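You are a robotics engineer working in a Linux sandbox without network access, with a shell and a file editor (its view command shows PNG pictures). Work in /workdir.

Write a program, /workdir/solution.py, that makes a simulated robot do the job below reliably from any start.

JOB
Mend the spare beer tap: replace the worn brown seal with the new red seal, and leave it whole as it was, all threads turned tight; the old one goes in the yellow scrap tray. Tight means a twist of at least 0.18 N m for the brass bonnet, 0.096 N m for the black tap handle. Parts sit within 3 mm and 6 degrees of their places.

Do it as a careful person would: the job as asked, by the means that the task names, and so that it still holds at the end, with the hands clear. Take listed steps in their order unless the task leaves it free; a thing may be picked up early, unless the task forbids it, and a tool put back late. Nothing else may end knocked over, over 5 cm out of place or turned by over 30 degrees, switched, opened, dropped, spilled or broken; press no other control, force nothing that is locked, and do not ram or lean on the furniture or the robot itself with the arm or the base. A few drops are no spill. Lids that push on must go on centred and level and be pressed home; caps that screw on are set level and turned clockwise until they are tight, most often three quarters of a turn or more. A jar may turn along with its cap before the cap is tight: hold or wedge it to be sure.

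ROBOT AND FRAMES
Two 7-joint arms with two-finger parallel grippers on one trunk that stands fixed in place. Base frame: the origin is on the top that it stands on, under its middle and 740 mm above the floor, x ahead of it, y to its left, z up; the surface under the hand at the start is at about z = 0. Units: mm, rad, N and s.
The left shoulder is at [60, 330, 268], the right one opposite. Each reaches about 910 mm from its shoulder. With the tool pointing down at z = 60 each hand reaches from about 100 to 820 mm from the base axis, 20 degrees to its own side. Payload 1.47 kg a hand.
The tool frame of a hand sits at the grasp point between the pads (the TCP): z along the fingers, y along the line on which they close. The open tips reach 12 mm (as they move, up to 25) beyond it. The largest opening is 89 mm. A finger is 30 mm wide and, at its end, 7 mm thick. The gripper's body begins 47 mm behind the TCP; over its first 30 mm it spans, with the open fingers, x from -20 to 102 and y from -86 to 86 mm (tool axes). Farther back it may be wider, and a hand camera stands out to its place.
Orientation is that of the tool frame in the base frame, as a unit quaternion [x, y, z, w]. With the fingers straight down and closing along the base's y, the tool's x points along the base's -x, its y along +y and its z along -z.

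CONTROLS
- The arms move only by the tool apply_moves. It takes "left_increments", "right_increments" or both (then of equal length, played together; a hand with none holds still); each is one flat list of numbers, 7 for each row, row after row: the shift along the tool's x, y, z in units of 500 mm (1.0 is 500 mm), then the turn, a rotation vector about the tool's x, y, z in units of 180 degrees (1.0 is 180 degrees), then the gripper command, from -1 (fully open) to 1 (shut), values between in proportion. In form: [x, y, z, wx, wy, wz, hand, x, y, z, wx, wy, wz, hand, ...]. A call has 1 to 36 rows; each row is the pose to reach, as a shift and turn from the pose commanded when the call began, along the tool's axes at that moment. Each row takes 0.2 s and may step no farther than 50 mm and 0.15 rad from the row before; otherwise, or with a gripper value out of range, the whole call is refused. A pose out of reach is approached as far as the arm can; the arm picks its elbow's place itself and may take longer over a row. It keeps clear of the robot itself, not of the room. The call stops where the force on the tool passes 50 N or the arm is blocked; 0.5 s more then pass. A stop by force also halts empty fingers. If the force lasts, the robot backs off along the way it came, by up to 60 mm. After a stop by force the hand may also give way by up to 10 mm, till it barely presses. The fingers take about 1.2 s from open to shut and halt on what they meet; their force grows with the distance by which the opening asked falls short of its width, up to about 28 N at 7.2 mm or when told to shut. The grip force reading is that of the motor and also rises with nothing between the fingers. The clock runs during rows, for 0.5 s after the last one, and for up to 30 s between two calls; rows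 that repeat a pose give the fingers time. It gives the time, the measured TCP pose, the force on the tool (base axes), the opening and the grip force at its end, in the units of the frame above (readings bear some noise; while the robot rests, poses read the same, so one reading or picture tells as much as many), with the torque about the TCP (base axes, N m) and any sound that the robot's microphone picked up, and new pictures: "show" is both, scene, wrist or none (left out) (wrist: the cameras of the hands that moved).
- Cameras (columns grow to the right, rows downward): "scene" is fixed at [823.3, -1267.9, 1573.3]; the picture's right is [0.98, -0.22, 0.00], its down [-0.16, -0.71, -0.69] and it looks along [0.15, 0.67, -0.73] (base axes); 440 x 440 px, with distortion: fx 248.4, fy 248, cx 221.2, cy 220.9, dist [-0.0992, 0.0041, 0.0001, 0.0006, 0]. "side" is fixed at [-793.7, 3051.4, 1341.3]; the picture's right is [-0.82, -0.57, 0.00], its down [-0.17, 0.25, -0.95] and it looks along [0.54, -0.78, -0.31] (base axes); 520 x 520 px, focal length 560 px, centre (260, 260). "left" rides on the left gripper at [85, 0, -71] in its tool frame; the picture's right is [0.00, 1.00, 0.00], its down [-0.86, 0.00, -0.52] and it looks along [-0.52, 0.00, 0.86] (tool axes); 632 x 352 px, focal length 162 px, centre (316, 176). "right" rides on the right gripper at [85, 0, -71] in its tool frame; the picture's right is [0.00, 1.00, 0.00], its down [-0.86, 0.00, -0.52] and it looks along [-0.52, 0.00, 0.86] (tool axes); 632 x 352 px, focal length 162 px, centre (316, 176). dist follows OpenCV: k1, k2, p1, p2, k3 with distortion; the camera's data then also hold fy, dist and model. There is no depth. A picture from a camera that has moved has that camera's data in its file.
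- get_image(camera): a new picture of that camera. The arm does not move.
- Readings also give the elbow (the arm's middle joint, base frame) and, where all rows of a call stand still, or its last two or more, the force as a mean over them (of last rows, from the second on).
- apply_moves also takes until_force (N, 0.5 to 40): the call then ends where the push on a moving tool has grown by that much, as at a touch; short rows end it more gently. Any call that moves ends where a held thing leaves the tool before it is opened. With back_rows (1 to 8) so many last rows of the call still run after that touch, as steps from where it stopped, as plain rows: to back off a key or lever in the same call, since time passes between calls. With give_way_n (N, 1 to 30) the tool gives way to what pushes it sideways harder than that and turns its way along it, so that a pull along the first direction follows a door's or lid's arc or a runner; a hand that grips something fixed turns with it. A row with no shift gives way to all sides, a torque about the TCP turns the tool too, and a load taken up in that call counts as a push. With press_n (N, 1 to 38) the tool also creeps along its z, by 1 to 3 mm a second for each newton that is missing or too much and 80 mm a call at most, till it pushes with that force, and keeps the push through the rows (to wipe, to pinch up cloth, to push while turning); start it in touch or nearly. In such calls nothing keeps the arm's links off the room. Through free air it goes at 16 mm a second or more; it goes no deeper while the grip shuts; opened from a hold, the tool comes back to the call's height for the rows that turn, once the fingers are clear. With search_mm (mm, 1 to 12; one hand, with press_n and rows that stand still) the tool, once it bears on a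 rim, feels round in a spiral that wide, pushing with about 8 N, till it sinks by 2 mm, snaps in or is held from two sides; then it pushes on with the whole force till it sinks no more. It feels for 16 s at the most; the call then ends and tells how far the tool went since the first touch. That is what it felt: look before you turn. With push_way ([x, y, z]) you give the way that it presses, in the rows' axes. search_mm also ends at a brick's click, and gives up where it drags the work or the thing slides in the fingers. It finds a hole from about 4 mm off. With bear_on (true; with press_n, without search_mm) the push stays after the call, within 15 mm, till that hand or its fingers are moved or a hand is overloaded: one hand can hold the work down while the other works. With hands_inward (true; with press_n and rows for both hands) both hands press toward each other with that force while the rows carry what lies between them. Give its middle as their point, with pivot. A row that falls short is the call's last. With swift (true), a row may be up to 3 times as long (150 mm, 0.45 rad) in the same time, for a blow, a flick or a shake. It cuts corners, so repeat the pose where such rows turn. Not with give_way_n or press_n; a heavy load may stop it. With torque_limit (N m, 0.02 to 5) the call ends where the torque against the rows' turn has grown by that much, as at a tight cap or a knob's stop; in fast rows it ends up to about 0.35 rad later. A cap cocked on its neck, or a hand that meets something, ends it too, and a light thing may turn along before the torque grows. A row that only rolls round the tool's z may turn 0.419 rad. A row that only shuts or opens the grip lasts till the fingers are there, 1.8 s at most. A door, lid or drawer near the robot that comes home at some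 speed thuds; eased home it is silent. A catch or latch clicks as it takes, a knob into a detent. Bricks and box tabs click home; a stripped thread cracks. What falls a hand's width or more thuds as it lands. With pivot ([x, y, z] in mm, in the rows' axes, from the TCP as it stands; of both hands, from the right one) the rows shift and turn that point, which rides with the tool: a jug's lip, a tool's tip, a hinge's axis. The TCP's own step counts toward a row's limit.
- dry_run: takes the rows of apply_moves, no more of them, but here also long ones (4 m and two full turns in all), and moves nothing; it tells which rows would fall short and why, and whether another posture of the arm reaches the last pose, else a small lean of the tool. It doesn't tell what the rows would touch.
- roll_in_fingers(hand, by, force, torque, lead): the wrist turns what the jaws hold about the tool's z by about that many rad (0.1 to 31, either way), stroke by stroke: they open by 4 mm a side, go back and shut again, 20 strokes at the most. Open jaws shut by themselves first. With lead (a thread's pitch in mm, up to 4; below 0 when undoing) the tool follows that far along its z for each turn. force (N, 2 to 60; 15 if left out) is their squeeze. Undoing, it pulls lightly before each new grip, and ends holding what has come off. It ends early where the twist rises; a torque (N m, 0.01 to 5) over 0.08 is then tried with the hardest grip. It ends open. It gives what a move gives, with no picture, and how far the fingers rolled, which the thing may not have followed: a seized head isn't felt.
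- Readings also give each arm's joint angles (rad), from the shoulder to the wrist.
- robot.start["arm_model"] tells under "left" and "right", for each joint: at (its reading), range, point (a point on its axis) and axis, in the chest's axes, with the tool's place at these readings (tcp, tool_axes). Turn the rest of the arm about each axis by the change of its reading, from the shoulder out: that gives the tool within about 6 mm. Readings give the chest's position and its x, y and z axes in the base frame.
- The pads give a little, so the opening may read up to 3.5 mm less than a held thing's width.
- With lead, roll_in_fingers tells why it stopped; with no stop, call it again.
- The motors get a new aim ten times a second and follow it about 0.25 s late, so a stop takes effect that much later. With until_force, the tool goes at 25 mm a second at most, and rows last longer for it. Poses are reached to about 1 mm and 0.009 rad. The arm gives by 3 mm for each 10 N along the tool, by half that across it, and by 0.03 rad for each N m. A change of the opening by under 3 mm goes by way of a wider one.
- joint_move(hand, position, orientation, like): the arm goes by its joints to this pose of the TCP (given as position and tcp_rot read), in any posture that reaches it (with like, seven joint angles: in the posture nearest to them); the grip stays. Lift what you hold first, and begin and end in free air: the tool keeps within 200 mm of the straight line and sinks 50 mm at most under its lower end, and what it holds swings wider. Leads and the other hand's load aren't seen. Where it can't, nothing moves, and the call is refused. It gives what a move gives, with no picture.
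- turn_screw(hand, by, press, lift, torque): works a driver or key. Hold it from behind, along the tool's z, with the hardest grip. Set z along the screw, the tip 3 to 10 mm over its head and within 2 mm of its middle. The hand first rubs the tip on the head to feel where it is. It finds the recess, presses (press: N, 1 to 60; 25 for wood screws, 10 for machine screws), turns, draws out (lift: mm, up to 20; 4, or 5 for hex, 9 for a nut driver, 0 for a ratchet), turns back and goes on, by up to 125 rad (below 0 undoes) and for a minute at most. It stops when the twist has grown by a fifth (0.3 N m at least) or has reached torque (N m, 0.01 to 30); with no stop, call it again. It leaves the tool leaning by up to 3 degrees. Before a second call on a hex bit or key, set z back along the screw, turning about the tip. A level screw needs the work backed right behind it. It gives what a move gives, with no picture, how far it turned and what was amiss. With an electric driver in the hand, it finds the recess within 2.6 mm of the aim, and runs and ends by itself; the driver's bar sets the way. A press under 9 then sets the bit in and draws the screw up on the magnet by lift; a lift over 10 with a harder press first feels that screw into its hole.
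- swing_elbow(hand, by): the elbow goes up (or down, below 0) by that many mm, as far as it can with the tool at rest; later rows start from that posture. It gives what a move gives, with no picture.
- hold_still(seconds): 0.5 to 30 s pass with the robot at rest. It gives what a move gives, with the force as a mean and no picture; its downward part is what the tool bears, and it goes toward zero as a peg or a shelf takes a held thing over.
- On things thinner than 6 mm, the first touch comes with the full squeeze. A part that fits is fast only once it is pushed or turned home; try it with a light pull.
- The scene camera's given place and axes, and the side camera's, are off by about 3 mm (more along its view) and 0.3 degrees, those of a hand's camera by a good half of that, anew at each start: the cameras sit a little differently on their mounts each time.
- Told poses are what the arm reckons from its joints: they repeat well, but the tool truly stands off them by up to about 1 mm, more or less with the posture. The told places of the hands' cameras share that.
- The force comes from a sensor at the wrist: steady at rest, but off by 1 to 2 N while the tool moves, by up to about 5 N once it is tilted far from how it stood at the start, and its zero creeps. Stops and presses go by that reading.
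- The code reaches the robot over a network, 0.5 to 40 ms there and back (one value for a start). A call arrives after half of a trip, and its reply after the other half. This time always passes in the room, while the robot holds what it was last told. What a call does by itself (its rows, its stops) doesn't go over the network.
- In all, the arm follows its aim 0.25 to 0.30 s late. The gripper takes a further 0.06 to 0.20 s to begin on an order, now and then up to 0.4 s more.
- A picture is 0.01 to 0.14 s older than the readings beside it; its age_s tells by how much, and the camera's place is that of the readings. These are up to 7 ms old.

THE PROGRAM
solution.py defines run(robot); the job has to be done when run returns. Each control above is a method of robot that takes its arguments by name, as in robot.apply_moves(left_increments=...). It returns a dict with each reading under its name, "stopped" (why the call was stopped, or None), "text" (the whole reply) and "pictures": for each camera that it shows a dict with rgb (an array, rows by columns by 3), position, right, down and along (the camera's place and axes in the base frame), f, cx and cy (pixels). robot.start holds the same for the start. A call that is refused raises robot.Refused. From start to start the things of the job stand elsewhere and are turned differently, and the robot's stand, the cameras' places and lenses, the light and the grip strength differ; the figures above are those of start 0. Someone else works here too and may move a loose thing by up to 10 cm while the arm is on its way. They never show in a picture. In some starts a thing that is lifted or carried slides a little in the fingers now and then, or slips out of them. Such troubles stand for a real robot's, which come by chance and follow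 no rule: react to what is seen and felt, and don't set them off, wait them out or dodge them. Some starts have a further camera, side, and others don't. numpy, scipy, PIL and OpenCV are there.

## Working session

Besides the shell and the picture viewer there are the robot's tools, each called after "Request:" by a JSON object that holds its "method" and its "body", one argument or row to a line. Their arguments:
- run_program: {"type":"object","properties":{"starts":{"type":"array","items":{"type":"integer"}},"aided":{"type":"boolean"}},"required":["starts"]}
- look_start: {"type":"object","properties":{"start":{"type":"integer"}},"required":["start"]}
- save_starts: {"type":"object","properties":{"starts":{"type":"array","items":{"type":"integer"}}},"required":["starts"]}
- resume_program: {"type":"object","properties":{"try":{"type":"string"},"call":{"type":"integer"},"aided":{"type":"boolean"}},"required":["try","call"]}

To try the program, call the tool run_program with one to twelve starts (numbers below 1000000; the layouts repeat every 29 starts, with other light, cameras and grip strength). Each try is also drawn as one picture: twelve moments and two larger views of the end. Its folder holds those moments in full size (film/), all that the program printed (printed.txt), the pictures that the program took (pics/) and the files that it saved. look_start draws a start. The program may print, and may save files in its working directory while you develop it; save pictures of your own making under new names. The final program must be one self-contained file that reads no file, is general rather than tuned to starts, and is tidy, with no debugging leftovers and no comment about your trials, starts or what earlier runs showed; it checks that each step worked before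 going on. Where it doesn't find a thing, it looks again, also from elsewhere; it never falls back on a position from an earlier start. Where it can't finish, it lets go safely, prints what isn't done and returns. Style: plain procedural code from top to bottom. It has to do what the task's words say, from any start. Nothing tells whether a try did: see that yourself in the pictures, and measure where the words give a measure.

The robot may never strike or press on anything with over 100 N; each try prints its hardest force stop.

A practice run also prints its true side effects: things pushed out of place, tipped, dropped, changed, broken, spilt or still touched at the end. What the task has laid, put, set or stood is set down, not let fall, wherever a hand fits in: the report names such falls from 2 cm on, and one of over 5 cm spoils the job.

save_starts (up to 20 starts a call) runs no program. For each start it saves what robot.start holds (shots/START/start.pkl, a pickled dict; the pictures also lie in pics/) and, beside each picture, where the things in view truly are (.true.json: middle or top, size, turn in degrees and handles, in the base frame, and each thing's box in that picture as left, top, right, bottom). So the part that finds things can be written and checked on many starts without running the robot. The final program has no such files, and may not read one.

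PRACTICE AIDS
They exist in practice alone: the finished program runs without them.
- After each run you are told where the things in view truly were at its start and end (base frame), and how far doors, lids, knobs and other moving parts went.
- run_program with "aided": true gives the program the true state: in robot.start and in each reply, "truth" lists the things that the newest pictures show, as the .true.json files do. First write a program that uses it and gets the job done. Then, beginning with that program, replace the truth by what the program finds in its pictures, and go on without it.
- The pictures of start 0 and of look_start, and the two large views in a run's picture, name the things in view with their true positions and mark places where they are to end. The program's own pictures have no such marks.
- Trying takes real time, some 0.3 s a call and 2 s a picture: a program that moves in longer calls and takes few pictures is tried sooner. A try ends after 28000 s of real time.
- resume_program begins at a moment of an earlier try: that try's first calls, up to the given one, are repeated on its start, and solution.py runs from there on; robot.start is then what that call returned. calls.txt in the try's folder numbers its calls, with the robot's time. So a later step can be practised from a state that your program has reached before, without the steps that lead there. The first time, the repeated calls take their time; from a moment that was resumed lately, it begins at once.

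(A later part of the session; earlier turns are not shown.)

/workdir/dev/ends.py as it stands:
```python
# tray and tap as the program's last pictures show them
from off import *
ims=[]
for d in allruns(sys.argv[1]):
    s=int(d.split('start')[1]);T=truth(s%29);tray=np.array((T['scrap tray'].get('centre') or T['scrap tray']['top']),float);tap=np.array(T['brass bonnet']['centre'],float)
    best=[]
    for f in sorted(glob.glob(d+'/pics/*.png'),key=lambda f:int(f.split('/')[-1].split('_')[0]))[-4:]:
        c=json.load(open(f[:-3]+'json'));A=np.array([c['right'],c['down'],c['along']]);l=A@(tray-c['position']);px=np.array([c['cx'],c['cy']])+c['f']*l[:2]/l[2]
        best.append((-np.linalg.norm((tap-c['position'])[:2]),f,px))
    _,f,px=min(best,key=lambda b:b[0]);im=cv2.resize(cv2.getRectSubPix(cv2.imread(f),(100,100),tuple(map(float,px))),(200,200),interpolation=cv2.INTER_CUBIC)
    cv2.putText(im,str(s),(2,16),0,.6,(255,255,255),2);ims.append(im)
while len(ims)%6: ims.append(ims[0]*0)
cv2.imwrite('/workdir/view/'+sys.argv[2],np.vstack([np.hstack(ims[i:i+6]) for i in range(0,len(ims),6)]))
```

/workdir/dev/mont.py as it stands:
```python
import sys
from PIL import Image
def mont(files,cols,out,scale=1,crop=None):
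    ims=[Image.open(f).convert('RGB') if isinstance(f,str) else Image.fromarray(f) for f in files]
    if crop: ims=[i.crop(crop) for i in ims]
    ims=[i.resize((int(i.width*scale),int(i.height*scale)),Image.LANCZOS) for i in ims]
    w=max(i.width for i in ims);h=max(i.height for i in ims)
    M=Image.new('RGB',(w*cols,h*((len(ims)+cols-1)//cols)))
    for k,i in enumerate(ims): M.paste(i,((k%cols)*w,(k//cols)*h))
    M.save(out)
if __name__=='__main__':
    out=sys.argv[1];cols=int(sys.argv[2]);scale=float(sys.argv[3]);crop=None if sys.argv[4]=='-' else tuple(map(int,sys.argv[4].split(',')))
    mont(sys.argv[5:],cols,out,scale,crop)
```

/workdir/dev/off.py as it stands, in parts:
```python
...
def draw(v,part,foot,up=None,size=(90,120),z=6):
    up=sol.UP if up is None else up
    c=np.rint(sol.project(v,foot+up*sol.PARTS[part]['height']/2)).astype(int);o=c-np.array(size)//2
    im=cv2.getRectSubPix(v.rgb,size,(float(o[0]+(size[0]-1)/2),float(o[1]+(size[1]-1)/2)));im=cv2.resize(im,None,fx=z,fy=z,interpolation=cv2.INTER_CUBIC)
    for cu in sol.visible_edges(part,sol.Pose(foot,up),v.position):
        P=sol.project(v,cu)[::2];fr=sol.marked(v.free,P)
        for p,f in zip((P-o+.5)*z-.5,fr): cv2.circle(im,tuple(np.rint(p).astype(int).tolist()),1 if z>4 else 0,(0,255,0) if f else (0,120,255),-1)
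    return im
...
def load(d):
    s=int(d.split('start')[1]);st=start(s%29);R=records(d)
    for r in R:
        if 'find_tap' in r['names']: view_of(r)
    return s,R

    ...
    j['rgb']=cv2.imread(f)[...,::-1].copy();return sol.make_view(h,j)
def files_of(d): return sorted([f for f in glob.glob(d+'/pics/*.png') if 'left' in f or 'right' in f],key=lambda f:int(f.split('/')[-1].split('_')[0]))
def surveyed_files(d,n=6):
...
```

View /workdir/view/e050.png

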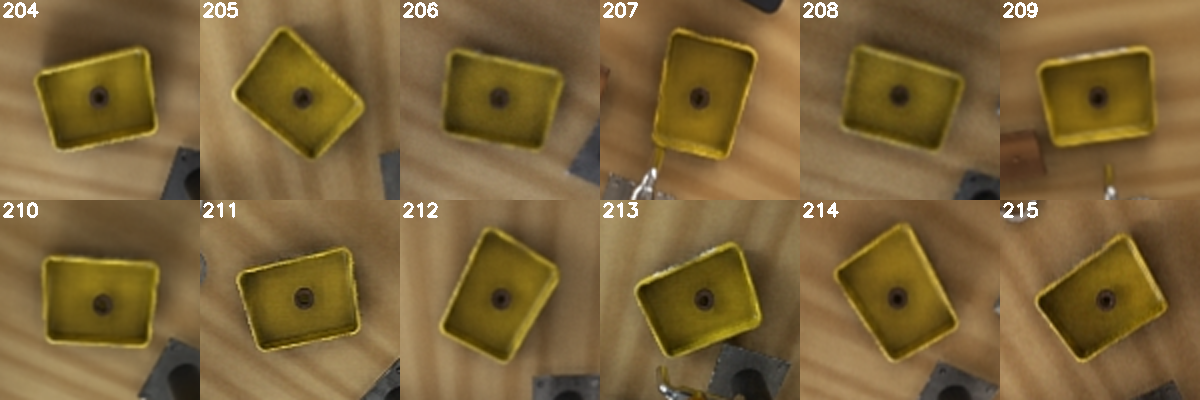

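Request:
{"method": "run_program", "body": {
  "starts": [216,217,218,219,220,221,222,223,224,225,226,227]
}}

```text
start 216: the program ran to its end; ended at 692 s after 394 calls; force stops 0; side effects: none; picture: runs/051_start216/film.png
truly, at the start (base frame, mm): new red seal middle [194.0, -4.0, 4.0], turned -131.0 degrees; brass bonnet middle [330.0, -60.0, 114.0], turned -90.0 degrees; black tap handle middle [330.0, -60.0, 186.0], turned -90.0 degrees; scrap tray top [328.0, 92.0, 4.0], turned 147.0 degrees; beer tap leaflet middle [561.0, -226.0, 133.0], turned -93.0 degrees
truly, at the end (base frame, mm): brass bonnet middle [330.0, -60.0, 114.0], turned -44.0 degrees; black tap handle middle [330.0, -60.0, 186.0], turned -31.0 degrees; worn brown seal middle [331.0, 93.0, 8.0], turned 149.0 degrees; scrap tray top [328.0, 92.0, 4.0], turned 147.0 degrees; clear globe middle [230.0, -660.0, 46.0], turned -90.0 degrees; red vendor lid middle [230.0, -835.0, 16.0], turned -90.0 degrees; silver top ring middle [40.0, -660.0, 6.0], turned -90.0 degrees; black gasket middle [40.0, -835.0, 4.0], turned -90.0 degrees; pulp egg flat middle [320.0, 780.0, 9.0], turned -90.0 degrees; peanut vendor leaflet middle [459.0, -750.0, 133.0], turned -90.0 degrees
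The bonnet is tight: it bore 0.41 N m.
The handle is tight: it bore 0.29 N m.
The tap is mended.

start 217: the program ran to its end; ended at 706 s after 393 calls; force stops 0; side effects: none; picture: runs/051_start217/film.png
truly, at the start (base frame, mm): new red seal middle [207.0, 203.0, 4.0], turned 130.0 degrees; brass bonnet middle [330.0, 90.0, 114.0], turned -90.0 degrees; black tap handle middle [330.0, 90.0, 186.0], turned -90.0 degrees; scrap tray top [162.0, 108.0, 4.0], turned -1.0 degrees; beer tap leaflet middle [522.0, -96.0, 133.0], turned -100.0 degrees
truly, at the end (base frame, mm): new red seal middle [330.0, 90.0, 112.0], turned 56.0 degrees; brass bonnet middle [330.0, 90.0, 114.0], turned -54.0 degrees; black tap handle middle [330.0, 90.0, 186.0], turned -30.0 degrees; worn brown seal middle [163.0, 110.0, 8.0], turned 16.0 degrees; scrap tray top [162.0, 108.0, 4.0], turned -1.0 degrees; blue salt shaker middle [230.0, 805.0, 32.0], turned -90.0 degrees; red vendor lid middle [230.0, -685.0, 16.0], turned -90.0 degrees; black gasket middle [40.0, -685.0, 4.0], turned -90.0 degrees; clear globe middle [230.0, -510.0, 46.0], turned -90.0 degrees
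The bonnet is tight: it bore 0.38 N m.
The handle is tight: it bore 0.21 N m.
The tap is mended.

start 218: the program ran to its end; ended at 811 s after 452 calls; force stops 0; side effects: none; picture: runs/051_start218/film.png
truly, at the start (base frame, mm): new red seal middle [132.0, 33.0, 4.0], turned 143.0 degrees; brass bonnet middle [280.0, -110.0, 114.0], turned -90.0 degrees; black tap handle middle [280.0, -110.0, 186.0], turned -90.0 degrees; scrap tray top [255.0, -48.0, 4.0], turned -110.0 degrees; beer tap leaflet middle [534.0, -354.0, 133.0], turned -84.0 degrees; peg board middle [210.0, -285.0, 10.0], turned -90.0 degrees
truly, at the end (base frame, mm): brass bonnet middle [280.0, -110.0, 114.0], turned 80.0 degrees; black tap handle middle [280.0, -110.0, 186.0], turned -30.0 degrees; worn brown seal middle [256.0, -51.0, 8.0], turned 0.0 degrees; scrap tray top [255.0, -48.0, 4.0], turned -110.0 degrees; clear globe middle [180.0, -710.0, 46.0], turned -90.0 degrees; peanut vendor leaflet middle [409.0, -800.0, 133.0], turned -90.0 degrees; boiled egg middle [338.0, 696.0, 35.0], turned -90.0 degrees; pulp egg flat middle [270.0, 730.0, 9.0], turned -90.0 degrees; red vendor lid middle [180.0, -885.0, 16.0], turned -90.0 degrees; silver top ring middle [-10.0, -710.0, 6.0], turned -90.0 degrees
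Trying again: the washer slipped out of the fingers.
Trying again: the bonnet does not lie as it was last seen.
The bonnet is tight: it bore 0.38 N m.
The handle is tight: it bore 0.42 N m.
The tap is mended.

start 219: the program ran to its end; ended at 743 s after 442 calls; force stops 0; side effects: none; picture: runs/051_start219/film.png
truly, at the start (base frame, mm): new red seal middle [360.0, -31.0, 4.0], turned -2.0 degrees; brass bonnet middle [330.0, 90.0, 114.0], turned -90.0 degrees; black tap handle middle [330.0, 90.0, 186.0], turned -90.0 degrees; scrap tray top [364.0, 255.0, 4.0], turned 10.0 degrees; yellow scrap tray middle [364.0, 255.0, 13.0], turned 10.0 degrees; brass salt holder middle [230.0, 395.0, 18.0], turned -90.0 degrees
truly, at the end (base frame, mm): brass bonnet middle [330.0, 90.0, 114.0], turned -46.0 degrees; black tap handle middle [330.0, 90.0, 186.0], turned -31.0 degrees; worn brown seal middle [366.0, 252.0, 8.0], turned -167.0 degrees; scrap tray top [364.0, 255.0, 4.0], turned 10.0 degrees; red vendor lid middle [230.0, -685.0, 16.0], turned -90.0 degrees; black gasket middle [40.0, -685.0, 4.0], turned -90.0 degrees; clear globe middle [230.0, -510.0, 46.0], turned -90.0 degrees; egg stand foot middle [350.0, 670.0, 65.0], turned -90.0 degrees; short brass stem middle [230.0, 535.0, 17.0], turned -90.0 degrees
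The bonnet is tight: it bore 0.37 N m.
The handle is tight: it bore 0.35 N m.
The tap is mended.

start 220: the program ran to its end; ended at 730 s after 419 calls; force stops 0; side effects: none; picture: runs/051_start220/film.png
truly, at the start (base frame, mm): new red seal middle [297.0, -228.0, 4.0], turned -177.0 degrees; brass bonnet middle [330.0, -210.0, 114.0], turned -90.0 degrees; black tap handle middle [330.0, -210.0, 186.0], turned -90.0 degrees; scrap tray top [146.0, -78.0, 4.0], turned 61.0 degrees; beer tap leaflet middle [524.0, -446.0, 133.0], turned -103.0 degrees; peg board middle [260.0, -385.0, 10.0], turned -90.0 degrees
truly, at the end (base frame, mm): new red seal middle [331.0, -210.0, 112.0], turned -159.0 degrees; brass bonnet middle [330.0, -210.0, 114.0], turned -42.0 degrees; black tap handle middle [330.0, -210.0, 186.0], turned -31.0 degrees; scrap tray top [146.0, -78.0, 4.0], turned 61.0 degrees; clear globe middle [230.0, -810.0, 46.0], turned -90.0 degrees; silver top ring middle [40.0, -810.0, 6.0], turned -90.0 degrees; pulp egg flat middle [320.0, 630.0, 9.0], turned -90.0 degrees; blue salt shaker middle [230.0, 505.0, 32.0], turned -90.0 degrees
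Trying again: the new seal needs a better grip for the tap.
The bonnet is tight: it bore 0.38 N m.
The handle is tight: it bore 0.20 N m.
The tap is mended.

start 221: the program ran to its end; ended at 704 s after 393 calls; force stops 0; side effects: none; picture: runs/051_start221/film.png
truly, at the start (base frame, mm): new red seal middle [269.0, 27.0, 4.0], turned 20.0 degrees; brass bonnet middle [330.0, -110.0, 114.0], turned -90.0 degrees; black tap handle middle [330.0, -110.0, 186.0], turned -90.0 degrees; scrap tray top [199.0, -88.0, 4.0], turned 82.0 degrees; brass salt holder middle [230.0, 195.0, 18.0], turned -90.0 degrees; yellow scrap tray middle [199.0, -88.0, 13.0], turned 82.0 degrees; beer tap leaflet middle [568.0, -291.0, 133.0], turned -95.0 degrees; peg board middle [260.0, -285.0, 10.0], turned -90.0 degrees; long black stem middle [230.0, 270.0, 23.0], turned -90.0 degrees; egg carrier middle [380.0, 260.0, 9.0], turned -90.0 degrees
truly, at the end (base frame, mm): brass bonnet middle [330.0, -110.0, 114.0], turned -49.0 degrees; black tap handle middle [330.0, -110.0, 186.0], turned -31.0 degrees; worn brown seal middle [202.0, -86.0, 8.0], turned 90.0 degrees; scrap tray top [199.0, -89.0, 4.0], turned 82.0 degrees; clear globe middle [230.0, -710.0, 46.0], turned -90.0 degrees; blue salt shaker middle [230.0, 605.0, 32.0], turned -90.0 degrees; silver top ring middle [40.0, -710.0, 6.0], turned -90.0 degrees; red vendor lid middle [230.0, -885.0, 16.0], turned -90.0 degrees; pulp egg flat middle [320.0, 730.0, 9.0], turned -90.0 degrees; peanut vendor leaflet middle [459.0, -800.0, 133.0], turned -90.0 degrees; boiled egg middle [388.0, 696.0, 35.0], turned -90.0 degrees; black gasket middle [40.0, -885.0, 4.0], turned -90.0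 degrees
The bonnet is tight: it bore 0.38 N m.
The handle is tight: it bore 0.20 N m.
The tap is mended.

start 222: the program ran to its end; ended at 728 s after 415 calls; force stops 0; side effects: none; picture: runs/051_start222/film.png
truly, at the start (base frame, mm): new red seal middle [343.0, 162.0, 4.0], turned -13.0 degrees; brass bonnet middle [280.0, -10.0, 114.0], turned -90.0 degrees; black tap handle middle [280.0, -10.0, 186.0], turned -90.0 degrees; scrap tray top [159.0, 86.0, 4.0], turned -43.0 degrees; beer tap leaflet middle [535.0, -191.0, 133.0], turned -98.0 degrees
truly, at the end (base frame, mm): brass bonnet middle [280.0, -10.0, 114.0], turned -57.0 degrees; black tap handle middle [280.0, -10.0, 186.0], turned -30.0 degrees; scrap tray top [159.0, 87.0, 4.0], turned -43.0 degrees; blue salt shaker middle [180.0, 705.0, 32.0], turned -90.0 degrees; clear globe middle [180.0, -610.0, 46.0], turned -90.0 degrees; red vendor lid middle [180.0, -785.0, 16.0], turned -90.0 degrees; peanut vendor leaflet middle [409.0, -700.0, 133.0], turned -90.0 degrees; boiled egg middle [338.0, 796.0, 35.0], turned -90.0 degrees; pulp egg flat middle [270.0, 830.0, 9.0], turned -90.0 degrees; black gasket middle [-10.0, -785.0, 4.0], turned -90.0 degrees; silver top ring middle [-10.0, -610.0, 6.0], turned -90.0 degrees
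The bonnet is tight: it bore 0.46 N m.
The handle is tight: it bore 0.20 N m.
The tap is mended.

start 223: the program ran to its end; ended at 756 s after 443 calls; force stops 0; side effects: none; picture: runs/051_start223/film.png
truly, at the start (base frame, mm): new red seal middle [370.0, 113.0, 4.0], turned 114.0 degrees; brass bonnet middle [330.0, -10.0, 114.0], turned -90.0 degrees; black tap handle middle [330.0, -10.0, 186.0], turned -90.0 degrees; scrap tray top [480.0, 129.0, 4.0], turned -86.0 degrees; brass salt holder middle [230.0, 295.0, 18.0], turned -90.0 degrees; yellow scrap tray middle [480.0, 129.0, 13.0], turned -86.0 degrees
truly, at the end (base frame, mm): brass bonnet middle [330.0, -10.0, 114.0], turned -43.0 degrees; black tap handle middle [330.0, -10.0, 186.0], turned -31.0 degrees; worn brown seal middle [485.0, 125.0, 8.0], turned -90.0 degrees; scrap tray top [480.0, 129.0, 4.0], turned -86.0 degrees; blue salt shaker middle [230.0, 705.0, 32.0], turned -90.0 degrees; clear globe middle [230.0, -610.0, 46.0], turned -90.0 degrees; red vendor lid middle [230.0, -785.0, 16.0], turned -90.0 degrees; black gasket middle [40.0, -785.0, 4.0], turned -90.0 degrees; silver top ring middle [40.0, -610.0, 6.0], turned -90.0 degrees; peanut vendor leaflet middle [459.0, -700.0, 133.0], turned -90.0 degrees; boiled egg middle [388.0, 796.0, 35.0], turned -90.0 degrees; pulp egg flat middle [320.0, 830.0, 9.0], turned -90.0 degrees
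The bonnet is tight: it bore 0.40 N m.
The handle is tight: it bore 0.33 N m.
The tap is mended.

start 224: the program ran to its end; ended at 714 s after 416 calls; force stops 0; side effects: none; picture: runs/051_start224/film.png
truly, at the start (base frame, mm): new red seal middle [324.0, 143.0, 4.0], turned -115.0 degrees; brass bonnet middle [330.0, -110.0, 114.0], turned -90.0 degrees; black tap handle middle [330.0, -110.0, 186.0], turned -90.0 degrees; scrap tray top [364.0, 36.0, 4.0], turned -23.0 degrees; beer tap leaflet middle [531.0, -340.0, 133.0], turned -93.0 degrees; yellow scrap tray middle [364.0, 36.0, 13.0], turned -23.0 degrees; brass salt holder middle [230.0, 195.0, 18.0], turned -90.0 degrees; egg carrier middle [380.0, 260.0, 9.0], turned -90.0 degrees; peg board middle [260.0, -285.0, 10.0], turned -90.0 degrees; long black stem middle [230.0, 270.0, 23.0], turned -90.0 degrees
truly, at the end (base frame, mm): brass bonnet middle [330.0, -110.0, 114.0], turned -48.0 degrees; black tap handle middle [330.0, -110.0, 186.0], turned -30.0 degrees; worn brown seal middle [366.0, 36.0, 8.0], turned -30.0 degrees; scrap tray top [365.0, 36.0, 4.0], turned -23.0 degrees; clear globe middle [230.0, -710.0, 46.0], turned -90.0 degrees; blue salt shaker middle [230.0, 605.0, 32.0], turned -90.0 degrees; silver top ring middle [40.0, -710.0, 6.0], turned -90.0 degrees; red vendor lid middle [230.0, -885.0, 16.0], turned -90.0 degrees; pulp egg flat middle [320.0, 730.0, 9.0], turned -90.0 degrees; boiled egg middle [388.0, 696.0, 35.0], turned -90.0 degrees; peanut vendor leaflet middle [459.0, -800.0, 133.0], turned -90.0 degrees; black gasket middle [40.0, -885.0, 4.0], turned -90.0 degrees
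Trying again: the new seal does not lie as it was last seen.
The bonnet is tight: it bore 0.37 N m.
The handle is tight: it bore 0.44 N m.
The tap is mended.

start 225: the program ran to its end; ended at 868 s after 496 calls; force stops 0; side effects: none; picture: runs/051_start225/film.png
truly, at the start (base frame, mm): new red seal middle [135.0, -4.0, 4.0], turned -6.0 degrees; brass bonnet middle [280.0, -60.0, 114.0], turned -90.0 degrees; black tap handle middle [280.0, -60.0, 186.0], turned -90.0 degrees; scrap tray top [314.0, 107.0, 4.0], turned 175.0 degrees; beer tap leaflet middle [521.0, -248.0, 133.0], turned -97.0 degrees; peg board middle [210.0, -235.0, 10.0], turned -90.0 degrees; yellow scrap tray middle [314.0, 107.0, 13.0], turned 175.0 degrees
truly, at the end (base frame, mm): brass bonnet middle [280.0, -60.0, 114.0], turned -165.0 degrees; black tap handle middle [280.0, -60.0, 186.0], turned -30.0 degrees; worn brown seal middle [316.0, 107.0, 8.0], turned 159.0 degrees; scrap tray top [314.0, 107.0, 4.0], turned 175.0 degrees; clear globe middle [180.0, -660.0, 46.0], turned -90.0 degrees; blue salt shaker middle [180.0, 655.0, 32.0], turned -90.0 degrees; red vendor lid middle [180.0, -835.0, 16.0], turned -90.0 degrees; peanut vendor leaflet middle [409.0, -750.0, 133.0], turned -90.0 degrees; boiled egg middle [338.0, 746.0, 35.0], turned -90.0 degrees; pulp egg flat middle [270.0, 780.0, 9.0], turned -90.0 degrees; silver top ring middle [-10.0, -660.0, 6.0], turned -90.0 degrees; black gasket middle [-10.0, -835.0, 4.0], turned -90.0 degrees
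Trying again: the bonnet slipped out of the fingers.
Trying again: the bonnet does not stand upright yet.
Trying again: the bonnet slipped out of the fingers.
Trying again: the bonnet does not lie as it was last seen.
The bonnet is tight: it bore 0.37 N m.
The handle is tight: it bore 0.53 N m.
The tap is mended.

start 226: the program ran to its end; ended at 750 s after 447 calls; force stops 0; side effects: none; picture: runs/051_start226/film.png
truly, at the start (base frame, mm): new red seal middle [318.0, 114.0, 4.0], turned 108.0 degrees; brass bonnet middle [330.0, 40.0, 114.0], turned -90.0 degrees; black tap handle middle [330.0, 40.0, 186.0], turned -90.0 degrees; scrap tray top [472.0, 205.0, 4.0], turned -89.0 degrees; beer tap leaflet middle [569.0, -145.0, 133.0], turned -87.0 degrees; brass salt holder middle [230.0, 345.0, 18.0], turned -90.0 degrees; long black stem middle [230.0, 420.0, 23.0], turned -90.0 degrees; yellow scrap tray middle [472.0, 205.0, 13.0], turned -89.0 degrees; egg carrier middle [380.0, 410.0, 9.0], turned -90.0 degrees
truly, at the end (base frame, mm): brass bonnet middle [330.0, 40.0, 114.0], turned -44.0 degrees; black tap handle middle [330.0, 40.0, 186.0], turned -30.0 degrees; worn brown seal middle [476.0, 198.0, 8.0], turned -91.0 degrees; scrap tray top [472.0, 205.0, 4.0], turned -89.0 degrees; blue salt shaker middle [230.0, 755.0, 32.0], turned -90.0 degrees; red vendor lid middle [230.0, -735.0, 16.0], turned -90.0 degrees; clear globe middle [230.0, -560.0, 46.0], turned -90.0 degrees; black gasket middle [40.0, -735.0, 4.0], turned -90.0 degrees; boiled egg middle [388.0, 846.0, 35.0], turned -90.0 degrees; peanut vendor leaflet middle [459.0, -650.0, 133.0], turned -90.0 degrees; pulp egg flat middle [320.0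, 880.0, 9.0], turned -90.0 degrees
The bonnet is tight: it bore 0.37 N m.
The handle is tight: it bore 0.21 N m.
The tap is mended.

start 227: the program ran to its end; ended at 719 s after 415 calls; force stops 0; side effects: none; picture: runs/051_start227/film.png
truly, at the start (base frame, mm): new red seal middle [446.0, 2.0, 4.0], turned -149.0 degrees; brass bonnet middle [330.0, -110.0, 114.0], turned -90.0 degrees; black tap handle middle [330.0, -110.0, 186.0], turned -90.0 degrees; scrap tray top [167.0, -42.0, 4.0], turned -71.0 degrees
truly, at the end (base frame, mm): brass bonnet middle [330.0, -110.0, 114.0], turned -51.0 degrees; black tap handle middle [330.0, -110.0, 186.0], turned -31.0 degrees; worn brown seal middle [170.0, -42.0, 8.0], turned -75.0 degrees; scrap tray top [167.0, -42.0, 4.0], turned -71.0 degrees; clear globe middle [230.0, -710.0, 46.0], turned -90.0 degrees; blue salt shaker middle [230.0, 605.0, 32.0], turned -90.0 degrees; silver top ring middle [40.0, -710.0, 6.0], turned -90.0 degrees; red vendor lid middle [230.0, -885.0, 16.0], turned -90.0 degrees; pulp egg flat middle [320.0, 730.0, 9.0], turned -90.0 degrees; peanut vendor leaflet middle [459.0, -800.0, 133.0], turned -90.0 degrees; boiled egg middle [388.0, 696.0, 35.0], turned -90.0 degrees; black gasket middle [40.0, -885.0, 4.0], turned -90.0 degrees
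The bonnet is tight: it bore 0.44 N m.
The handle is tight: it bore 0.23 N m.
The tap is mended.
```

Request:
{"method": "run_program", "body": {
  "starts": [228,229,230,231,232,8123,24680,91357,345678,512009,688111,864203]
}}

```text
start 228: the program ran to its end; ended at 769 s after 427 calls; force stops 0; side effects: none; picture: runs/052_start228/film.png
truly, at the start (base frame, mm): new red seal middle [326.0, 2.0, 4.0], turned -50.0 degrees; brass bonnet middle [280.0, 90.0, 114.0], turned -90.0 degrees; black tap handle middle [280.0, 90.0, 186.0], turned -90.0 degrees; scrap tray top [250.0, 269.0, 4.0], turned -96.0 degrees
truly, at the end (base frame, mm): new red seal middle [281.0, 90.0, 112.0], turned -49.0 degrees; brass bonnet middle [280.0, 90.0, 114.0], turned -64.0 degrees; black tap handle middle [280.0, 90.0, 186.0], turned -31.0 degrees; worn brown seal middle [250.0, 270.0, 8.0], turned -104.0 degrees; scrap tray top [250.0, 269.0, 4.0], turned -96.0 degrees; blue salt shaker middle [180.0, 805.0, 32.0], turned -90.0 degrees; red vendor lid middle [180.0, -685.0, 16.0], turned -90.0 degrees; egg stand foot middle [300.0, 670.0, 65.0], turned -90.0 degrees; peanut vendor leaflet middle [409.0, -600.0, 133.0], turned -90.0 degrees; clear globe middle [180.0, -510.0, 46.0], turned -90.0 degrees; boiled egg middle [338.0, 896.0, 35.0], turned -90.0 degrees; black gasket middle [-10.0, -685.0, 4.0], turned -90.0 degrees; pulp egg flat middle [270.0, 930.0, 9.0], turned -90.0 degrees
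Trying again: the new seal needs a better grip for the tap.
The bonnet is tight: it bore 0.39 N m.
The handle is tight: it bore 0.23 N m.
The tap is mended.

start 229: the program ran to its end; ended at 718 s after 392 calls; force stops 0; side effects: none; picture: runs/052_start229/film.png
truly, at the start (base frame, mm): new red seal middle [121.0, 86.0, 4.0], turned -145.0 degrees; brass bonnet middle [280.0, -110.0, 114.0], turned -90.0 degrees; black tap handle middle [280.0, -110.0, 186.0], turned -90.0 degrees; scrap tray top [269.0, 61.0, 4.0], turned 130.0 degrees; beer tap leaflet middle [471.0, -311.0, 133.0], turned -103.0 degrees
truly, at the end (base frame, mm): new red seal middle [280.0, -110.0, 112.0], turned 169.0 degrees; brass bonnet middle [280.0, -110.0, 114.0], turned -49.0 degrees; black tap handle middle [280.0, -110.0, 186.0], turned -38.0 degrees; scrap tray top [269.0, 62.0, 4.0], turned 130.0 degrees; clear globe middle [180.0, -710.0, 46.0], turned -90.0 degrees; blue salt shaker middle [180.0, 605.0, 32.0], turned -90.0 degrees; peanut vendor leaflet middle [409.0, -800.0, 133.0], turned -90.0 degrees; pulp egg flat middle [270.0, 730.0, 9.0], turned -90.0 degrees; red vendor lid middle [180.0, -885.0, 16.0], turned -90.0 degrees; silver top ring middle [-10.0, -710.0, 6.0], turned -90.0 degrees
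The bonnet is tight: it bore 0.37 N m.
The handle is tight: it bore 0.29 N m.
The tap is mended.

start 230: the program ran to its end; ended at 699 s after 382 calls; force stops 0; side effects: none; picture: runs/052_start230/film.png
truly, at the start (base frame, mm): new red seal middle [268.0, 199.0, 4.0], turned -101.0 degrees; brass bonnet middle [330.0, -10.0, 114.0], turned -90.0 degrees; black tap handle middle [330.0, -10.0, 186.0], turned -90.0 degrees; scrap tray top [266.0, 70.0, 4.0], turned -77.0 degrees; beer tap leaflet middle [606.0, -221.0, 133.0], turned -89.0 degrees; peg board middle [260.0, -185.0, 10.0], turned -90.0 degrees
truly, at the end (base frame, mm): brass bonnet middle [330.0, -10.0, 114.0], turned -45.0 degrees; black tap handle middle [330.0, -10.0, 186.0], turned -31.0 degrees; scrap tray top [266.0, 70.0, 4.0], turned -77.0 degrees; blue salt shaker middle [230.0, 705.0, 32.0], turned -90.0 degrees; clear globe middle [230.0, -610.0, 46.0], turned -90.0 degrees; red vendor lid middle [230.0, -785.0, 16.0], turned -90.0 degrees; black gasket middle [40.0, -785.0, 4.0], turned -90.0 degrees; boiled egg middle [388.0, 796.0, 35.0], turned -90.0 degrees; peanut vendor leaflet middle [459.0, -700.0, 133.0], turned -90.0 degrees; silver top ring middle [40.0, -610.0, 6.0], turned -90.0 degrees; pulp egg flat middle [320.0, 830.0, 9.0], turned -90.0 degrees
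The bonnet is tight: it bore 0.43 N m.
The handle is tight: it bore 0.26 N m.
The tap is mended.

start 231: the program ran to its end; ended at 769 s after 416 calls; force stops 0; side effects: none; picture: runs/052_start231/film.png
truly, at the start (base frame, mm): new red seal middle [233.0, 117.0, 4.0], turned 135.0 degrees; brass bonnet middle [330.0, -110.0, 114.0], turned -90.0 degrees; black tap handle middle [330.0, -110.0, 186.0], turned -90.0 degrees; scrap tray top [339.0, 37.0, 4.0], turned 156.0 degrees; yellow scrap tray middle [339.0, 37.0, 13.0], turned 156.0 degrees
truly, at the end (base frame, mm): new red seal middle [330.0, -110.0, 112.0], turned 64.0 degrees; brass bonnet middle [330.0, -110.0, 114.0], turned -89.0 degrees; black tap handle middle [330.0, -110.0, 186.0], turned -26.0 degrees; scrap tray top [339.0, 37.0, 4.0], turned 156.0 degrees; clear globe middle [230.0, -710.0, 46.0], turned -90.0 degrees; blue salt shaker middle [230.0, 605.0, 32.0], turned -90.0 degrees; silver top ring middle [40.0, -710.0, 6.0], turned -90.0 degrees; red vendor lid middle [230.0, -885.0, 16.0], turned -90.0 degrees; pulp egg flat middle [320.0, 730.0, 9.0], turned -90.0 degrees; peanut vendor leaflet middle [459.0, -800.0, 133.0], turned -90.0 degrees; boiled egg middle [388.0, 696.0, 35.0], turned -90.0 degrees; black gasket middle [40.0, -885.0, 4.0], turned -90.0 degrees
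Trying again: the bonnet slipped out of the fingers.
The bonnet is tight: it bore 0.37 N m.
The handle is tight: it bore 0.31 N m.
The tap is mended.

start 232: the program ran to its end; ended at 728 s after 417 calls; force stops 0; side effects: none; picture: runs/052_start232/film.png
truly, at the start (base frame, mm): new red seal middle [410.0, 71.0, 4.0], turned 17.0 degrees; brass bonnet middle [330.0, -110.0, 114.0], turned -90.0 degrees; black tap handle middle [330.0, -110.0, 186.0], turned -90.0 degrees; scrap tray top [186.0, -85.0, 4.0], turned -86.0 degrees; peg board middle [260.0, -285.0, 10.0], turned -90.0 degrees; beer tap leaflet middle [588.0, -316.0, 133.0], turned -95.0 degrees
truly, at the end (base frame, mm): brass bonnet middle [330.0, -110.0, 114.0], turned -49.0 degrees; black tap handle middle [330.0, -110.0, 186.0], turned -30.0 degrees; worn brown seal middle [191.0, -86.0, 8.0], turned 89.0 degrees; scrap tray top [186.0, -85.0, 4.0], turned -86.0 degrees; clear globe middle [230.0, -710.0, 46.0], turned -90.0 degrees; silver top ring middle [40.0, -710.0, 6.0], turned -90.0 degrees; red vendor lid middle [230.0, -885.0, 16.0], turned -90.0 degrees; pulp egg flat middle [320.0, 730.0, 9.0], turned -90.0 degrees; peanut vendor leaflet middle [459.0, -800.0, 133.0], turned -90.0 degrees; black gasket middle [40.0, -885.0, 4.0], turned -90.0 degrees
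The bonnet is tight: it bore 0.37 N m.
The handle is tight: it bore 0.28 N m.
The tap is mended.

start 8123: the program ran to its end; ended at 725 s after 397 calls; force stops 0; side effects: none; picture: runs/052_start8123/film.png
truly, at the start (base frame, mm): new red seal middle [247.0, 132.0, 4.0], turned 33.0 degrees; brass bonnet middle [330.0, 40.0, 114.0], turned -90.0 degrees; black tap handle middle [330.0, 40.0, 186.0], turned -90.0 degrees; scrap tray top [396.0, 200.0, 4.0], turned 104.0 degrees; beer tap leaflet middle [594.0, -175.0, 133.0], turned -86.0 degrees
truly, at the end (base frame, mm): brass bonnet middle [330.0, 40.0, 114.0], turned -43.0 degrees; black tap handle middle [330.0, 40.0, 186.0], turned -24.0 degrees; worn brown seal middle [397.0, 203.0, 8.0], turned -76.0 degrees; scrap tray top [396.0, 200.0, 4.0], turned 104.0 degrees; blue salt shaker middle [230.0, 755.0, 32.0], turned -90.0 degrees; red vendor lid middle [230.0, -735.0, 16.0], turned -90.0 degrees; clear globe middle [230.0, -560.0, 46.0], turned -90.0 degrees; black gasket middle [40.0, -735.0, 4.0], turned -90.0 degrees; peanut vendor leaflet middle [459.0, -650.0, 133.0], turned -90.0 degrees; boiled egg middle [388.0, 846.0, 35.0], turned -90.0 degrees; pulp egg flat middle [320.0, 880.0, 9.0], turned -90.0 degrees
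The bonnet is tight: it bore 0.41 N m.
The handle is tight: it bore 0.27 N m.
The tap is mended.

start 24680: the program ran to its end; ended at 728 s after 404 calls; force stops 0; side effects: none; picture: runs/052_start24680/film.png
truly, at the start (base frame, mm): new red seal middle [328.0, 114.0, 4.0], turned 89.0 degrees; brass bonnet middle [330.0, -110.0, 114.0], turned -90.0 degrees; black tap handle middle [330.0, -110.0, 186.0], turned -90.0 degrees; scrap tray top [476.0, 43.0, 4.0], turned -66.0 degrees
truly, at the end (base frame, mm): brass bonnet middle [330.0, -110.0, 114.0], turned -41.0 degrees; black tap handle middle [330.0, -110.0, 186.0], turned -31.0 degrees; worn brown seal middle [475.0, 40.0, 8.0], turned -61.0 degrees; scrap tray top [476.0, 43.0, 4.0], turned -66.0 degrees; clear globe middle [230.0, -710.0, 46.0], turned -90.0 degrees; blue salt shaker middle [230.0, 605.0, 32.0], turned -90.0 degrees; silver top ring middle [40.0, -710.0, 6.0], turned -90.0 degrees; red vendor lid middle [230.0, -885.0, 16.0], turned -90.0 degrees; pulp egg flat middle [320.0, 730.0, 9.0], turned -90.0 degrees; peanut vendor leaflet middle [459.0, -800.0, 133.0], turned -90.0 degrees; boiled egg middle [388.0, 696.0, 35.0], turned -90.0 degrees; black gasket middle [40.0, -885.0, 4.0], turned -90.0 degrees
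The bonnet is tight: it bore 0.37 N m.
The handle is tight: it bore 0.43 N m.
The tap is mended.

start 91357: the program ran to its end; ended at 756 s after 417 calls; force stops 0; side effects: none; picture: runs/052_start91357/film.png
truly, at the start (base frame, mm): new red seal middle [290.0, 88.0, 4.0], turned -5.0 degrees; brass bonnet middle [330.0, 40.0, 114.0], turned -90.0 degrees; black tap handle middle [330.0, 40.0, 186.0], turned -90.0 degrees; scrap tray top [444.0, 181.0, 4.0], turned 111.0 degrees; beer tap leaflet middle [593.0, -134.0, 133.0], turned -88.0 degrees
truly, at the end (base frame, mm): new red seal middle [330.0, 40.0, 112.0], turned 23.0 degrees; brass bonnet middle [330.0, 40.0, 114.0], turned -43.0 degrees; black tap handle middle [330.0, 40.0, 186.0], turned -24.0 degrees; worn brown seal middle [448.0, 184.0, 8.0], turned -76.0 degrees; scrap tray top [444.0, 181.0, 4.0], turned 111.0 degrees; blue salt shaker middle [230.0, 755.0, 32.0], turned -90.0 degrees; red vendor lid middle [230.0, -735.0, 16.0], turned -90.0 degrees; clear globe middle [230.0, -560.0, 46.0], turned -90.0 degrees; black gasket middle [40.0, -735.0, 4.0], turned -90.0 degrees; boiled egg middle [388.0, 846.0, 35.0], turned -90.0 degrees; peanut vendor leaflet middle [459.0, -650.0, 133.0], turned -90.0 degrees; pulp egg flat middle [320.0, 880.0, 9.0], turned -90.0 degrees
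Trying again: the new seal needs a better grip for the tap.
The bonnet is tight: it bore 0.37 N m.
The handle is tight: it bore 0.31 N m.
The tap is mended.

start 345678: the program ran to its end; ended at 797 s after 457 calls; force stops 0; side effects: none; picture: runs/052_start345678/film.png
truly, at the start (base frame, mm): new red seal middle [268.0, 199.0, 4.0], turned -101.0 degrees; brass bonnet middle [330.0, -10.0, 114.0], turned -90.0 degrees; black tap handle middle [330.0, -10.0, 186.0], turned -90.0 degrees; scrap tray top [266.0, 70.0, 4.0], turned -77.0 degrees
truly, at the end (base frame, mm): brass bonnet middle [330.0, -10.0, 114.0], turned -75.0 degrees; black tap handle middle [330.0, -10.0, 186.0], turned -30.0 degrees; scrap tray top [266.0, 70.0, 4.0], turned -77.0 degrees; blue salt shaker middle [230.0, 705.0, 32.0], turned -90.0 degrees; clear globe middle [230.0, -610.0, 46.0], turned -90.0 degrees; red vendor lid middle [230.0, -785.0, 16.0], turned -90.0 degrees; black gasket middle [40.0, -785.0, 4.0], turned -90.0 degrees; boiled egg middle [388.0, 796.0, 35.0], turned -90.0 degrees; pulp egg flat middle [320.0, 830.0, 9.0], turned -90.0 degrees; silver top ring middle [40.0, -610.0, 6.0], turned -90.0 degrees; peanut vendor leaflet middle [459.0, -700.0, 133.0], turned -90.0 degrees
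Trying again: the new seal does not lie as it was last seen.
Trying again: the new seal needs a better grip for the tap.
Trying again: the bonnet slipped out of the fingers.
The bonnet is tight: it bore 0.40 N m.
The handle is tight: it bore 0.23 N m.
The tap is mended.

start 512009: the program ran to its end; ended at 1523 s after 867 calls; force stops 0; side effects: none; picture: runs/052_start512009/film.png
truly, at the start (base frame, mm): new red seal middle [207.0, 203.0, 4.0], turned 130.0 degrees; brass bonnet middle [330.0, 90.0, 114.0], turned -90.0 degrees; black tap handle middle [330.0, 90.0, 186.0], turned -90.0 degrees; scrap tray top [162.0, 108.0, 4.0], turned -1.0 degrees; beer tap leaflet middle [522.0, -96.0, 133.0], turned -100.0 degrees; peg board middle [260.0, -85.0, 10.0], turned -90.0 degrees
truly, at the end (base frame, mm): brass bonnet middle [258.0, -130.0, 26.0], turned -9.0 degrees; black tap handle middle [370.0, 211.0, 48.0], turned -169.0 degrees; scrap tray top [162.0, 108.0, 4.0], turned -1.0 degrees; blue salt shaker middle [230.0, 805.0, 32.0], turned -90.0 degrees; red vendor lid middle [230.0, -685.0, 16.0], turned -90.0 degrees; black gasket middle [40.0, -685.0, 4.0], turned -90.0 degrees; clear globe middle [230.0, -510.0, 46.0], turned -90.0 degrees; egg stand foot middle [350.0, 670.0, 65.0], turned -90.0 degrees
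Trying again: the bonnet slipped out of the fingers.
Trying again: the bonnet does not lie as it was last seen.
Trying again: no hand could get at the bonnet.
Trying again: the bonnet is not to be seen where it was.
Trying again: the fingers met something beside the bonnet.
Trying again: the fingers met something beside the bonnet.
Trying again: the bonnet is not to be seen where it was.
Trying again: the bonnet is not to be seen where it was.
Trying again: the bonnet does not lie as it was last seen.
Trying again: the bonnet does not lie as it was last seen.
Trying again: the bonnet does not lie as it was last seen.
Trying again: the fingers met something beside the bonnet.
Trying again: the fingers met something beside the bonnet.
Trying again: the bonnet is not to be seen where it was.
Trying again: the fingers met something beside the bonnet.
Trying again: the bonnet is not to be seen where it was.
Trying again: the bonnet is not to be seen where it was.
Trying again: the bonnet is not to be seen where it was.
Trying again: the fingers met something beside the bonnet.
Trying again: the bonnet is not to be seen where it was.
Trying again: the fingers met something beside the bonnet.
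Trying again: the fingers met something beside the bonnet.
Trying again: the bonnet does not lie as it was last seen.
Trying again: the bonnet does not lie as it was last seen.
Trying again: the bonnet does not lie as it was last seen.
Stopped, because the bonnet is not to be seen where it was. Not done: take off the bonnet; take off the washer; lay the worn seal in the scrap tray; put on the new seal; put the washer back; screw the bonnet tight; screw the handle tight; check that the worn seal is in the scrap tray.

start 688111: the program ran to its end; ended at 702 s after 400 calls; force stops 0; side effects: none; picture: runs/052_start688111/film.png
truly, at the start (base frame, mm): new red seal middle [233.0, 117.0, 4.0], turned 135.0 degrees; brass bonnet middle [330.0, -110.0, 114.0], turned -90.0 degrees; black tap handle middle [330.0, -110.0, 186.0], turned -90.0 degrees; scrap tray top [339.0, 37.0, 4.0], turned 156.0 degrees
truly, at the end (base frame, mm): new red seal middle [330.0, -110.0, 112.0], turned 62.0 degrees; brass bonnet middle [330.0, -110.0, 114.0], turned -43.0 degrees; black tap handle middle [330.0, -110.0, 186.0], turned -31.0 degrees; worn brown seal middle [342.0, 38.0, 8.0], turned -31.0 degrees; scrap tray top [339.0, 37.0, 4.0], turned 156.0 degrees; clear globe middle [230.0, -710.0, 46.0], turned -90.0 degrees; silver top ring middle [40.0, -710.0, 6.0], turned -90.0 degrees; red vendor lid middle [230.0, -885.0, 16.0], turned -90.0 degrees; pulp egg flat middle [320.0, 730.0, 9.0], turned -90.0 degrees; boiled egg middle [388.0, 696.0, 35.0], turned -90.0 degrees; peanut vendor leaflet middle [459.0, -800.0, 133.0], turned -90.0 degrees; black gasket middle [40.0, -885.0, 4.0], turned -90.0 degrees
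The bonnet is tight: it bore 0.37 N m.
The handle is tight: it bore 0.37 N m.
The tap is mended.

start 864203: the program ran to its end; ended at 728 s after 416 calls; force stops 0; side effects: none; picture: runs/052_start864203/film.png
truly, at the start (base frame, mm): new red seal middle [247.0, 132.0, 4.0], turned 33.0 degrees; brass bonnet middle [330.0, 40.0, 114.0], turned -90.0 degrees; black tap handle middle [330.0, 40.0, 186.0], turned -90.0 degrees; scrap tray top [396.0, 200.0, 4.0], turned 104.0 degrees
truly, at the end (base frame, mm): brass bonnet middle [330.0, 40.0, 114.0], turned -45.0 degrees; black tap handle middle [330.0, 40.0, 186.0], turned -30.0 degrees; worn brown seal middle [401.0, 198.0, 8.0], turned -75.0 degrees; scrap tray top [396.0, 200.0, 4.0], turned 104.0 degrees; red vendor lid middle [230.0, -735.0, 16.0], turned -90.0 degrees; clear globe middle [230.0, -560.0, 46.0], turned -90.0 degrees; black gasket middle [40.0, -735.0, 4.0], turned -90.0 degrees; peanut vendor leaflet middle [459.0, -650.0, 133.0], turned -90.0 degrees; pulp egg flat middle [320.0, 880.0, 9.0], turned -90.0 degrees
The bonnet is tight: it bore 0.43 N m.
The handle is tight: it bore 0.21 N m.
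The tap is mended.
```

```bash
cd /workdir/dev; python3 ends.py '05[12]_*' e052.png; ls ../runs/052_start512009/pics | grep png | wc -l; cat > t61.py <<'E'
from off import *
d='/workdir/runs/052_start512009';P=np.array([258,-130,26.])
ims=[]
for f in sorted(glob.glob(d+'/pics/*.png'),key=lambda f:int(f.split('/')[-1].split('_')[0])):
    c=json.load(open(f[:-3]+'json'))
    if 'scene' in f or 'side' in f: continue
    A=np.array([c['right'],c['down'],c['along']]);l=A@(P-c['position']);px=np.array([c['cx'],c['cy']])+c['f']*l[:2]/l[2]
    if l[2]<0 or l[2]>260 or not(0<px[0]<632 and 0<px[1]<352): continue
    s=int(150*162/l[2])
    im=cv2.resize(cv2.getRectSubPix(cv2.imread(f),(s,s),tuple(map(float,px))),(240,240),interpolation=cv2.INTER_CUBIC)
    cv2.putText(im,f.split('/')[-1][:-4],(2,16),0,.5,(255,255,255),1);ims.append(im)
print(len(ims));ims=ims[:20]
while len(ims)%5: ims.append(ims[0]*0)
cv2.imwrite('/workdir/view/f512009.png',np.vstack([np.hstack(ims[i:i+5]) for i in range(0,len(ims),5)]))
E
python3 t61.py
```

```text
248
40
```

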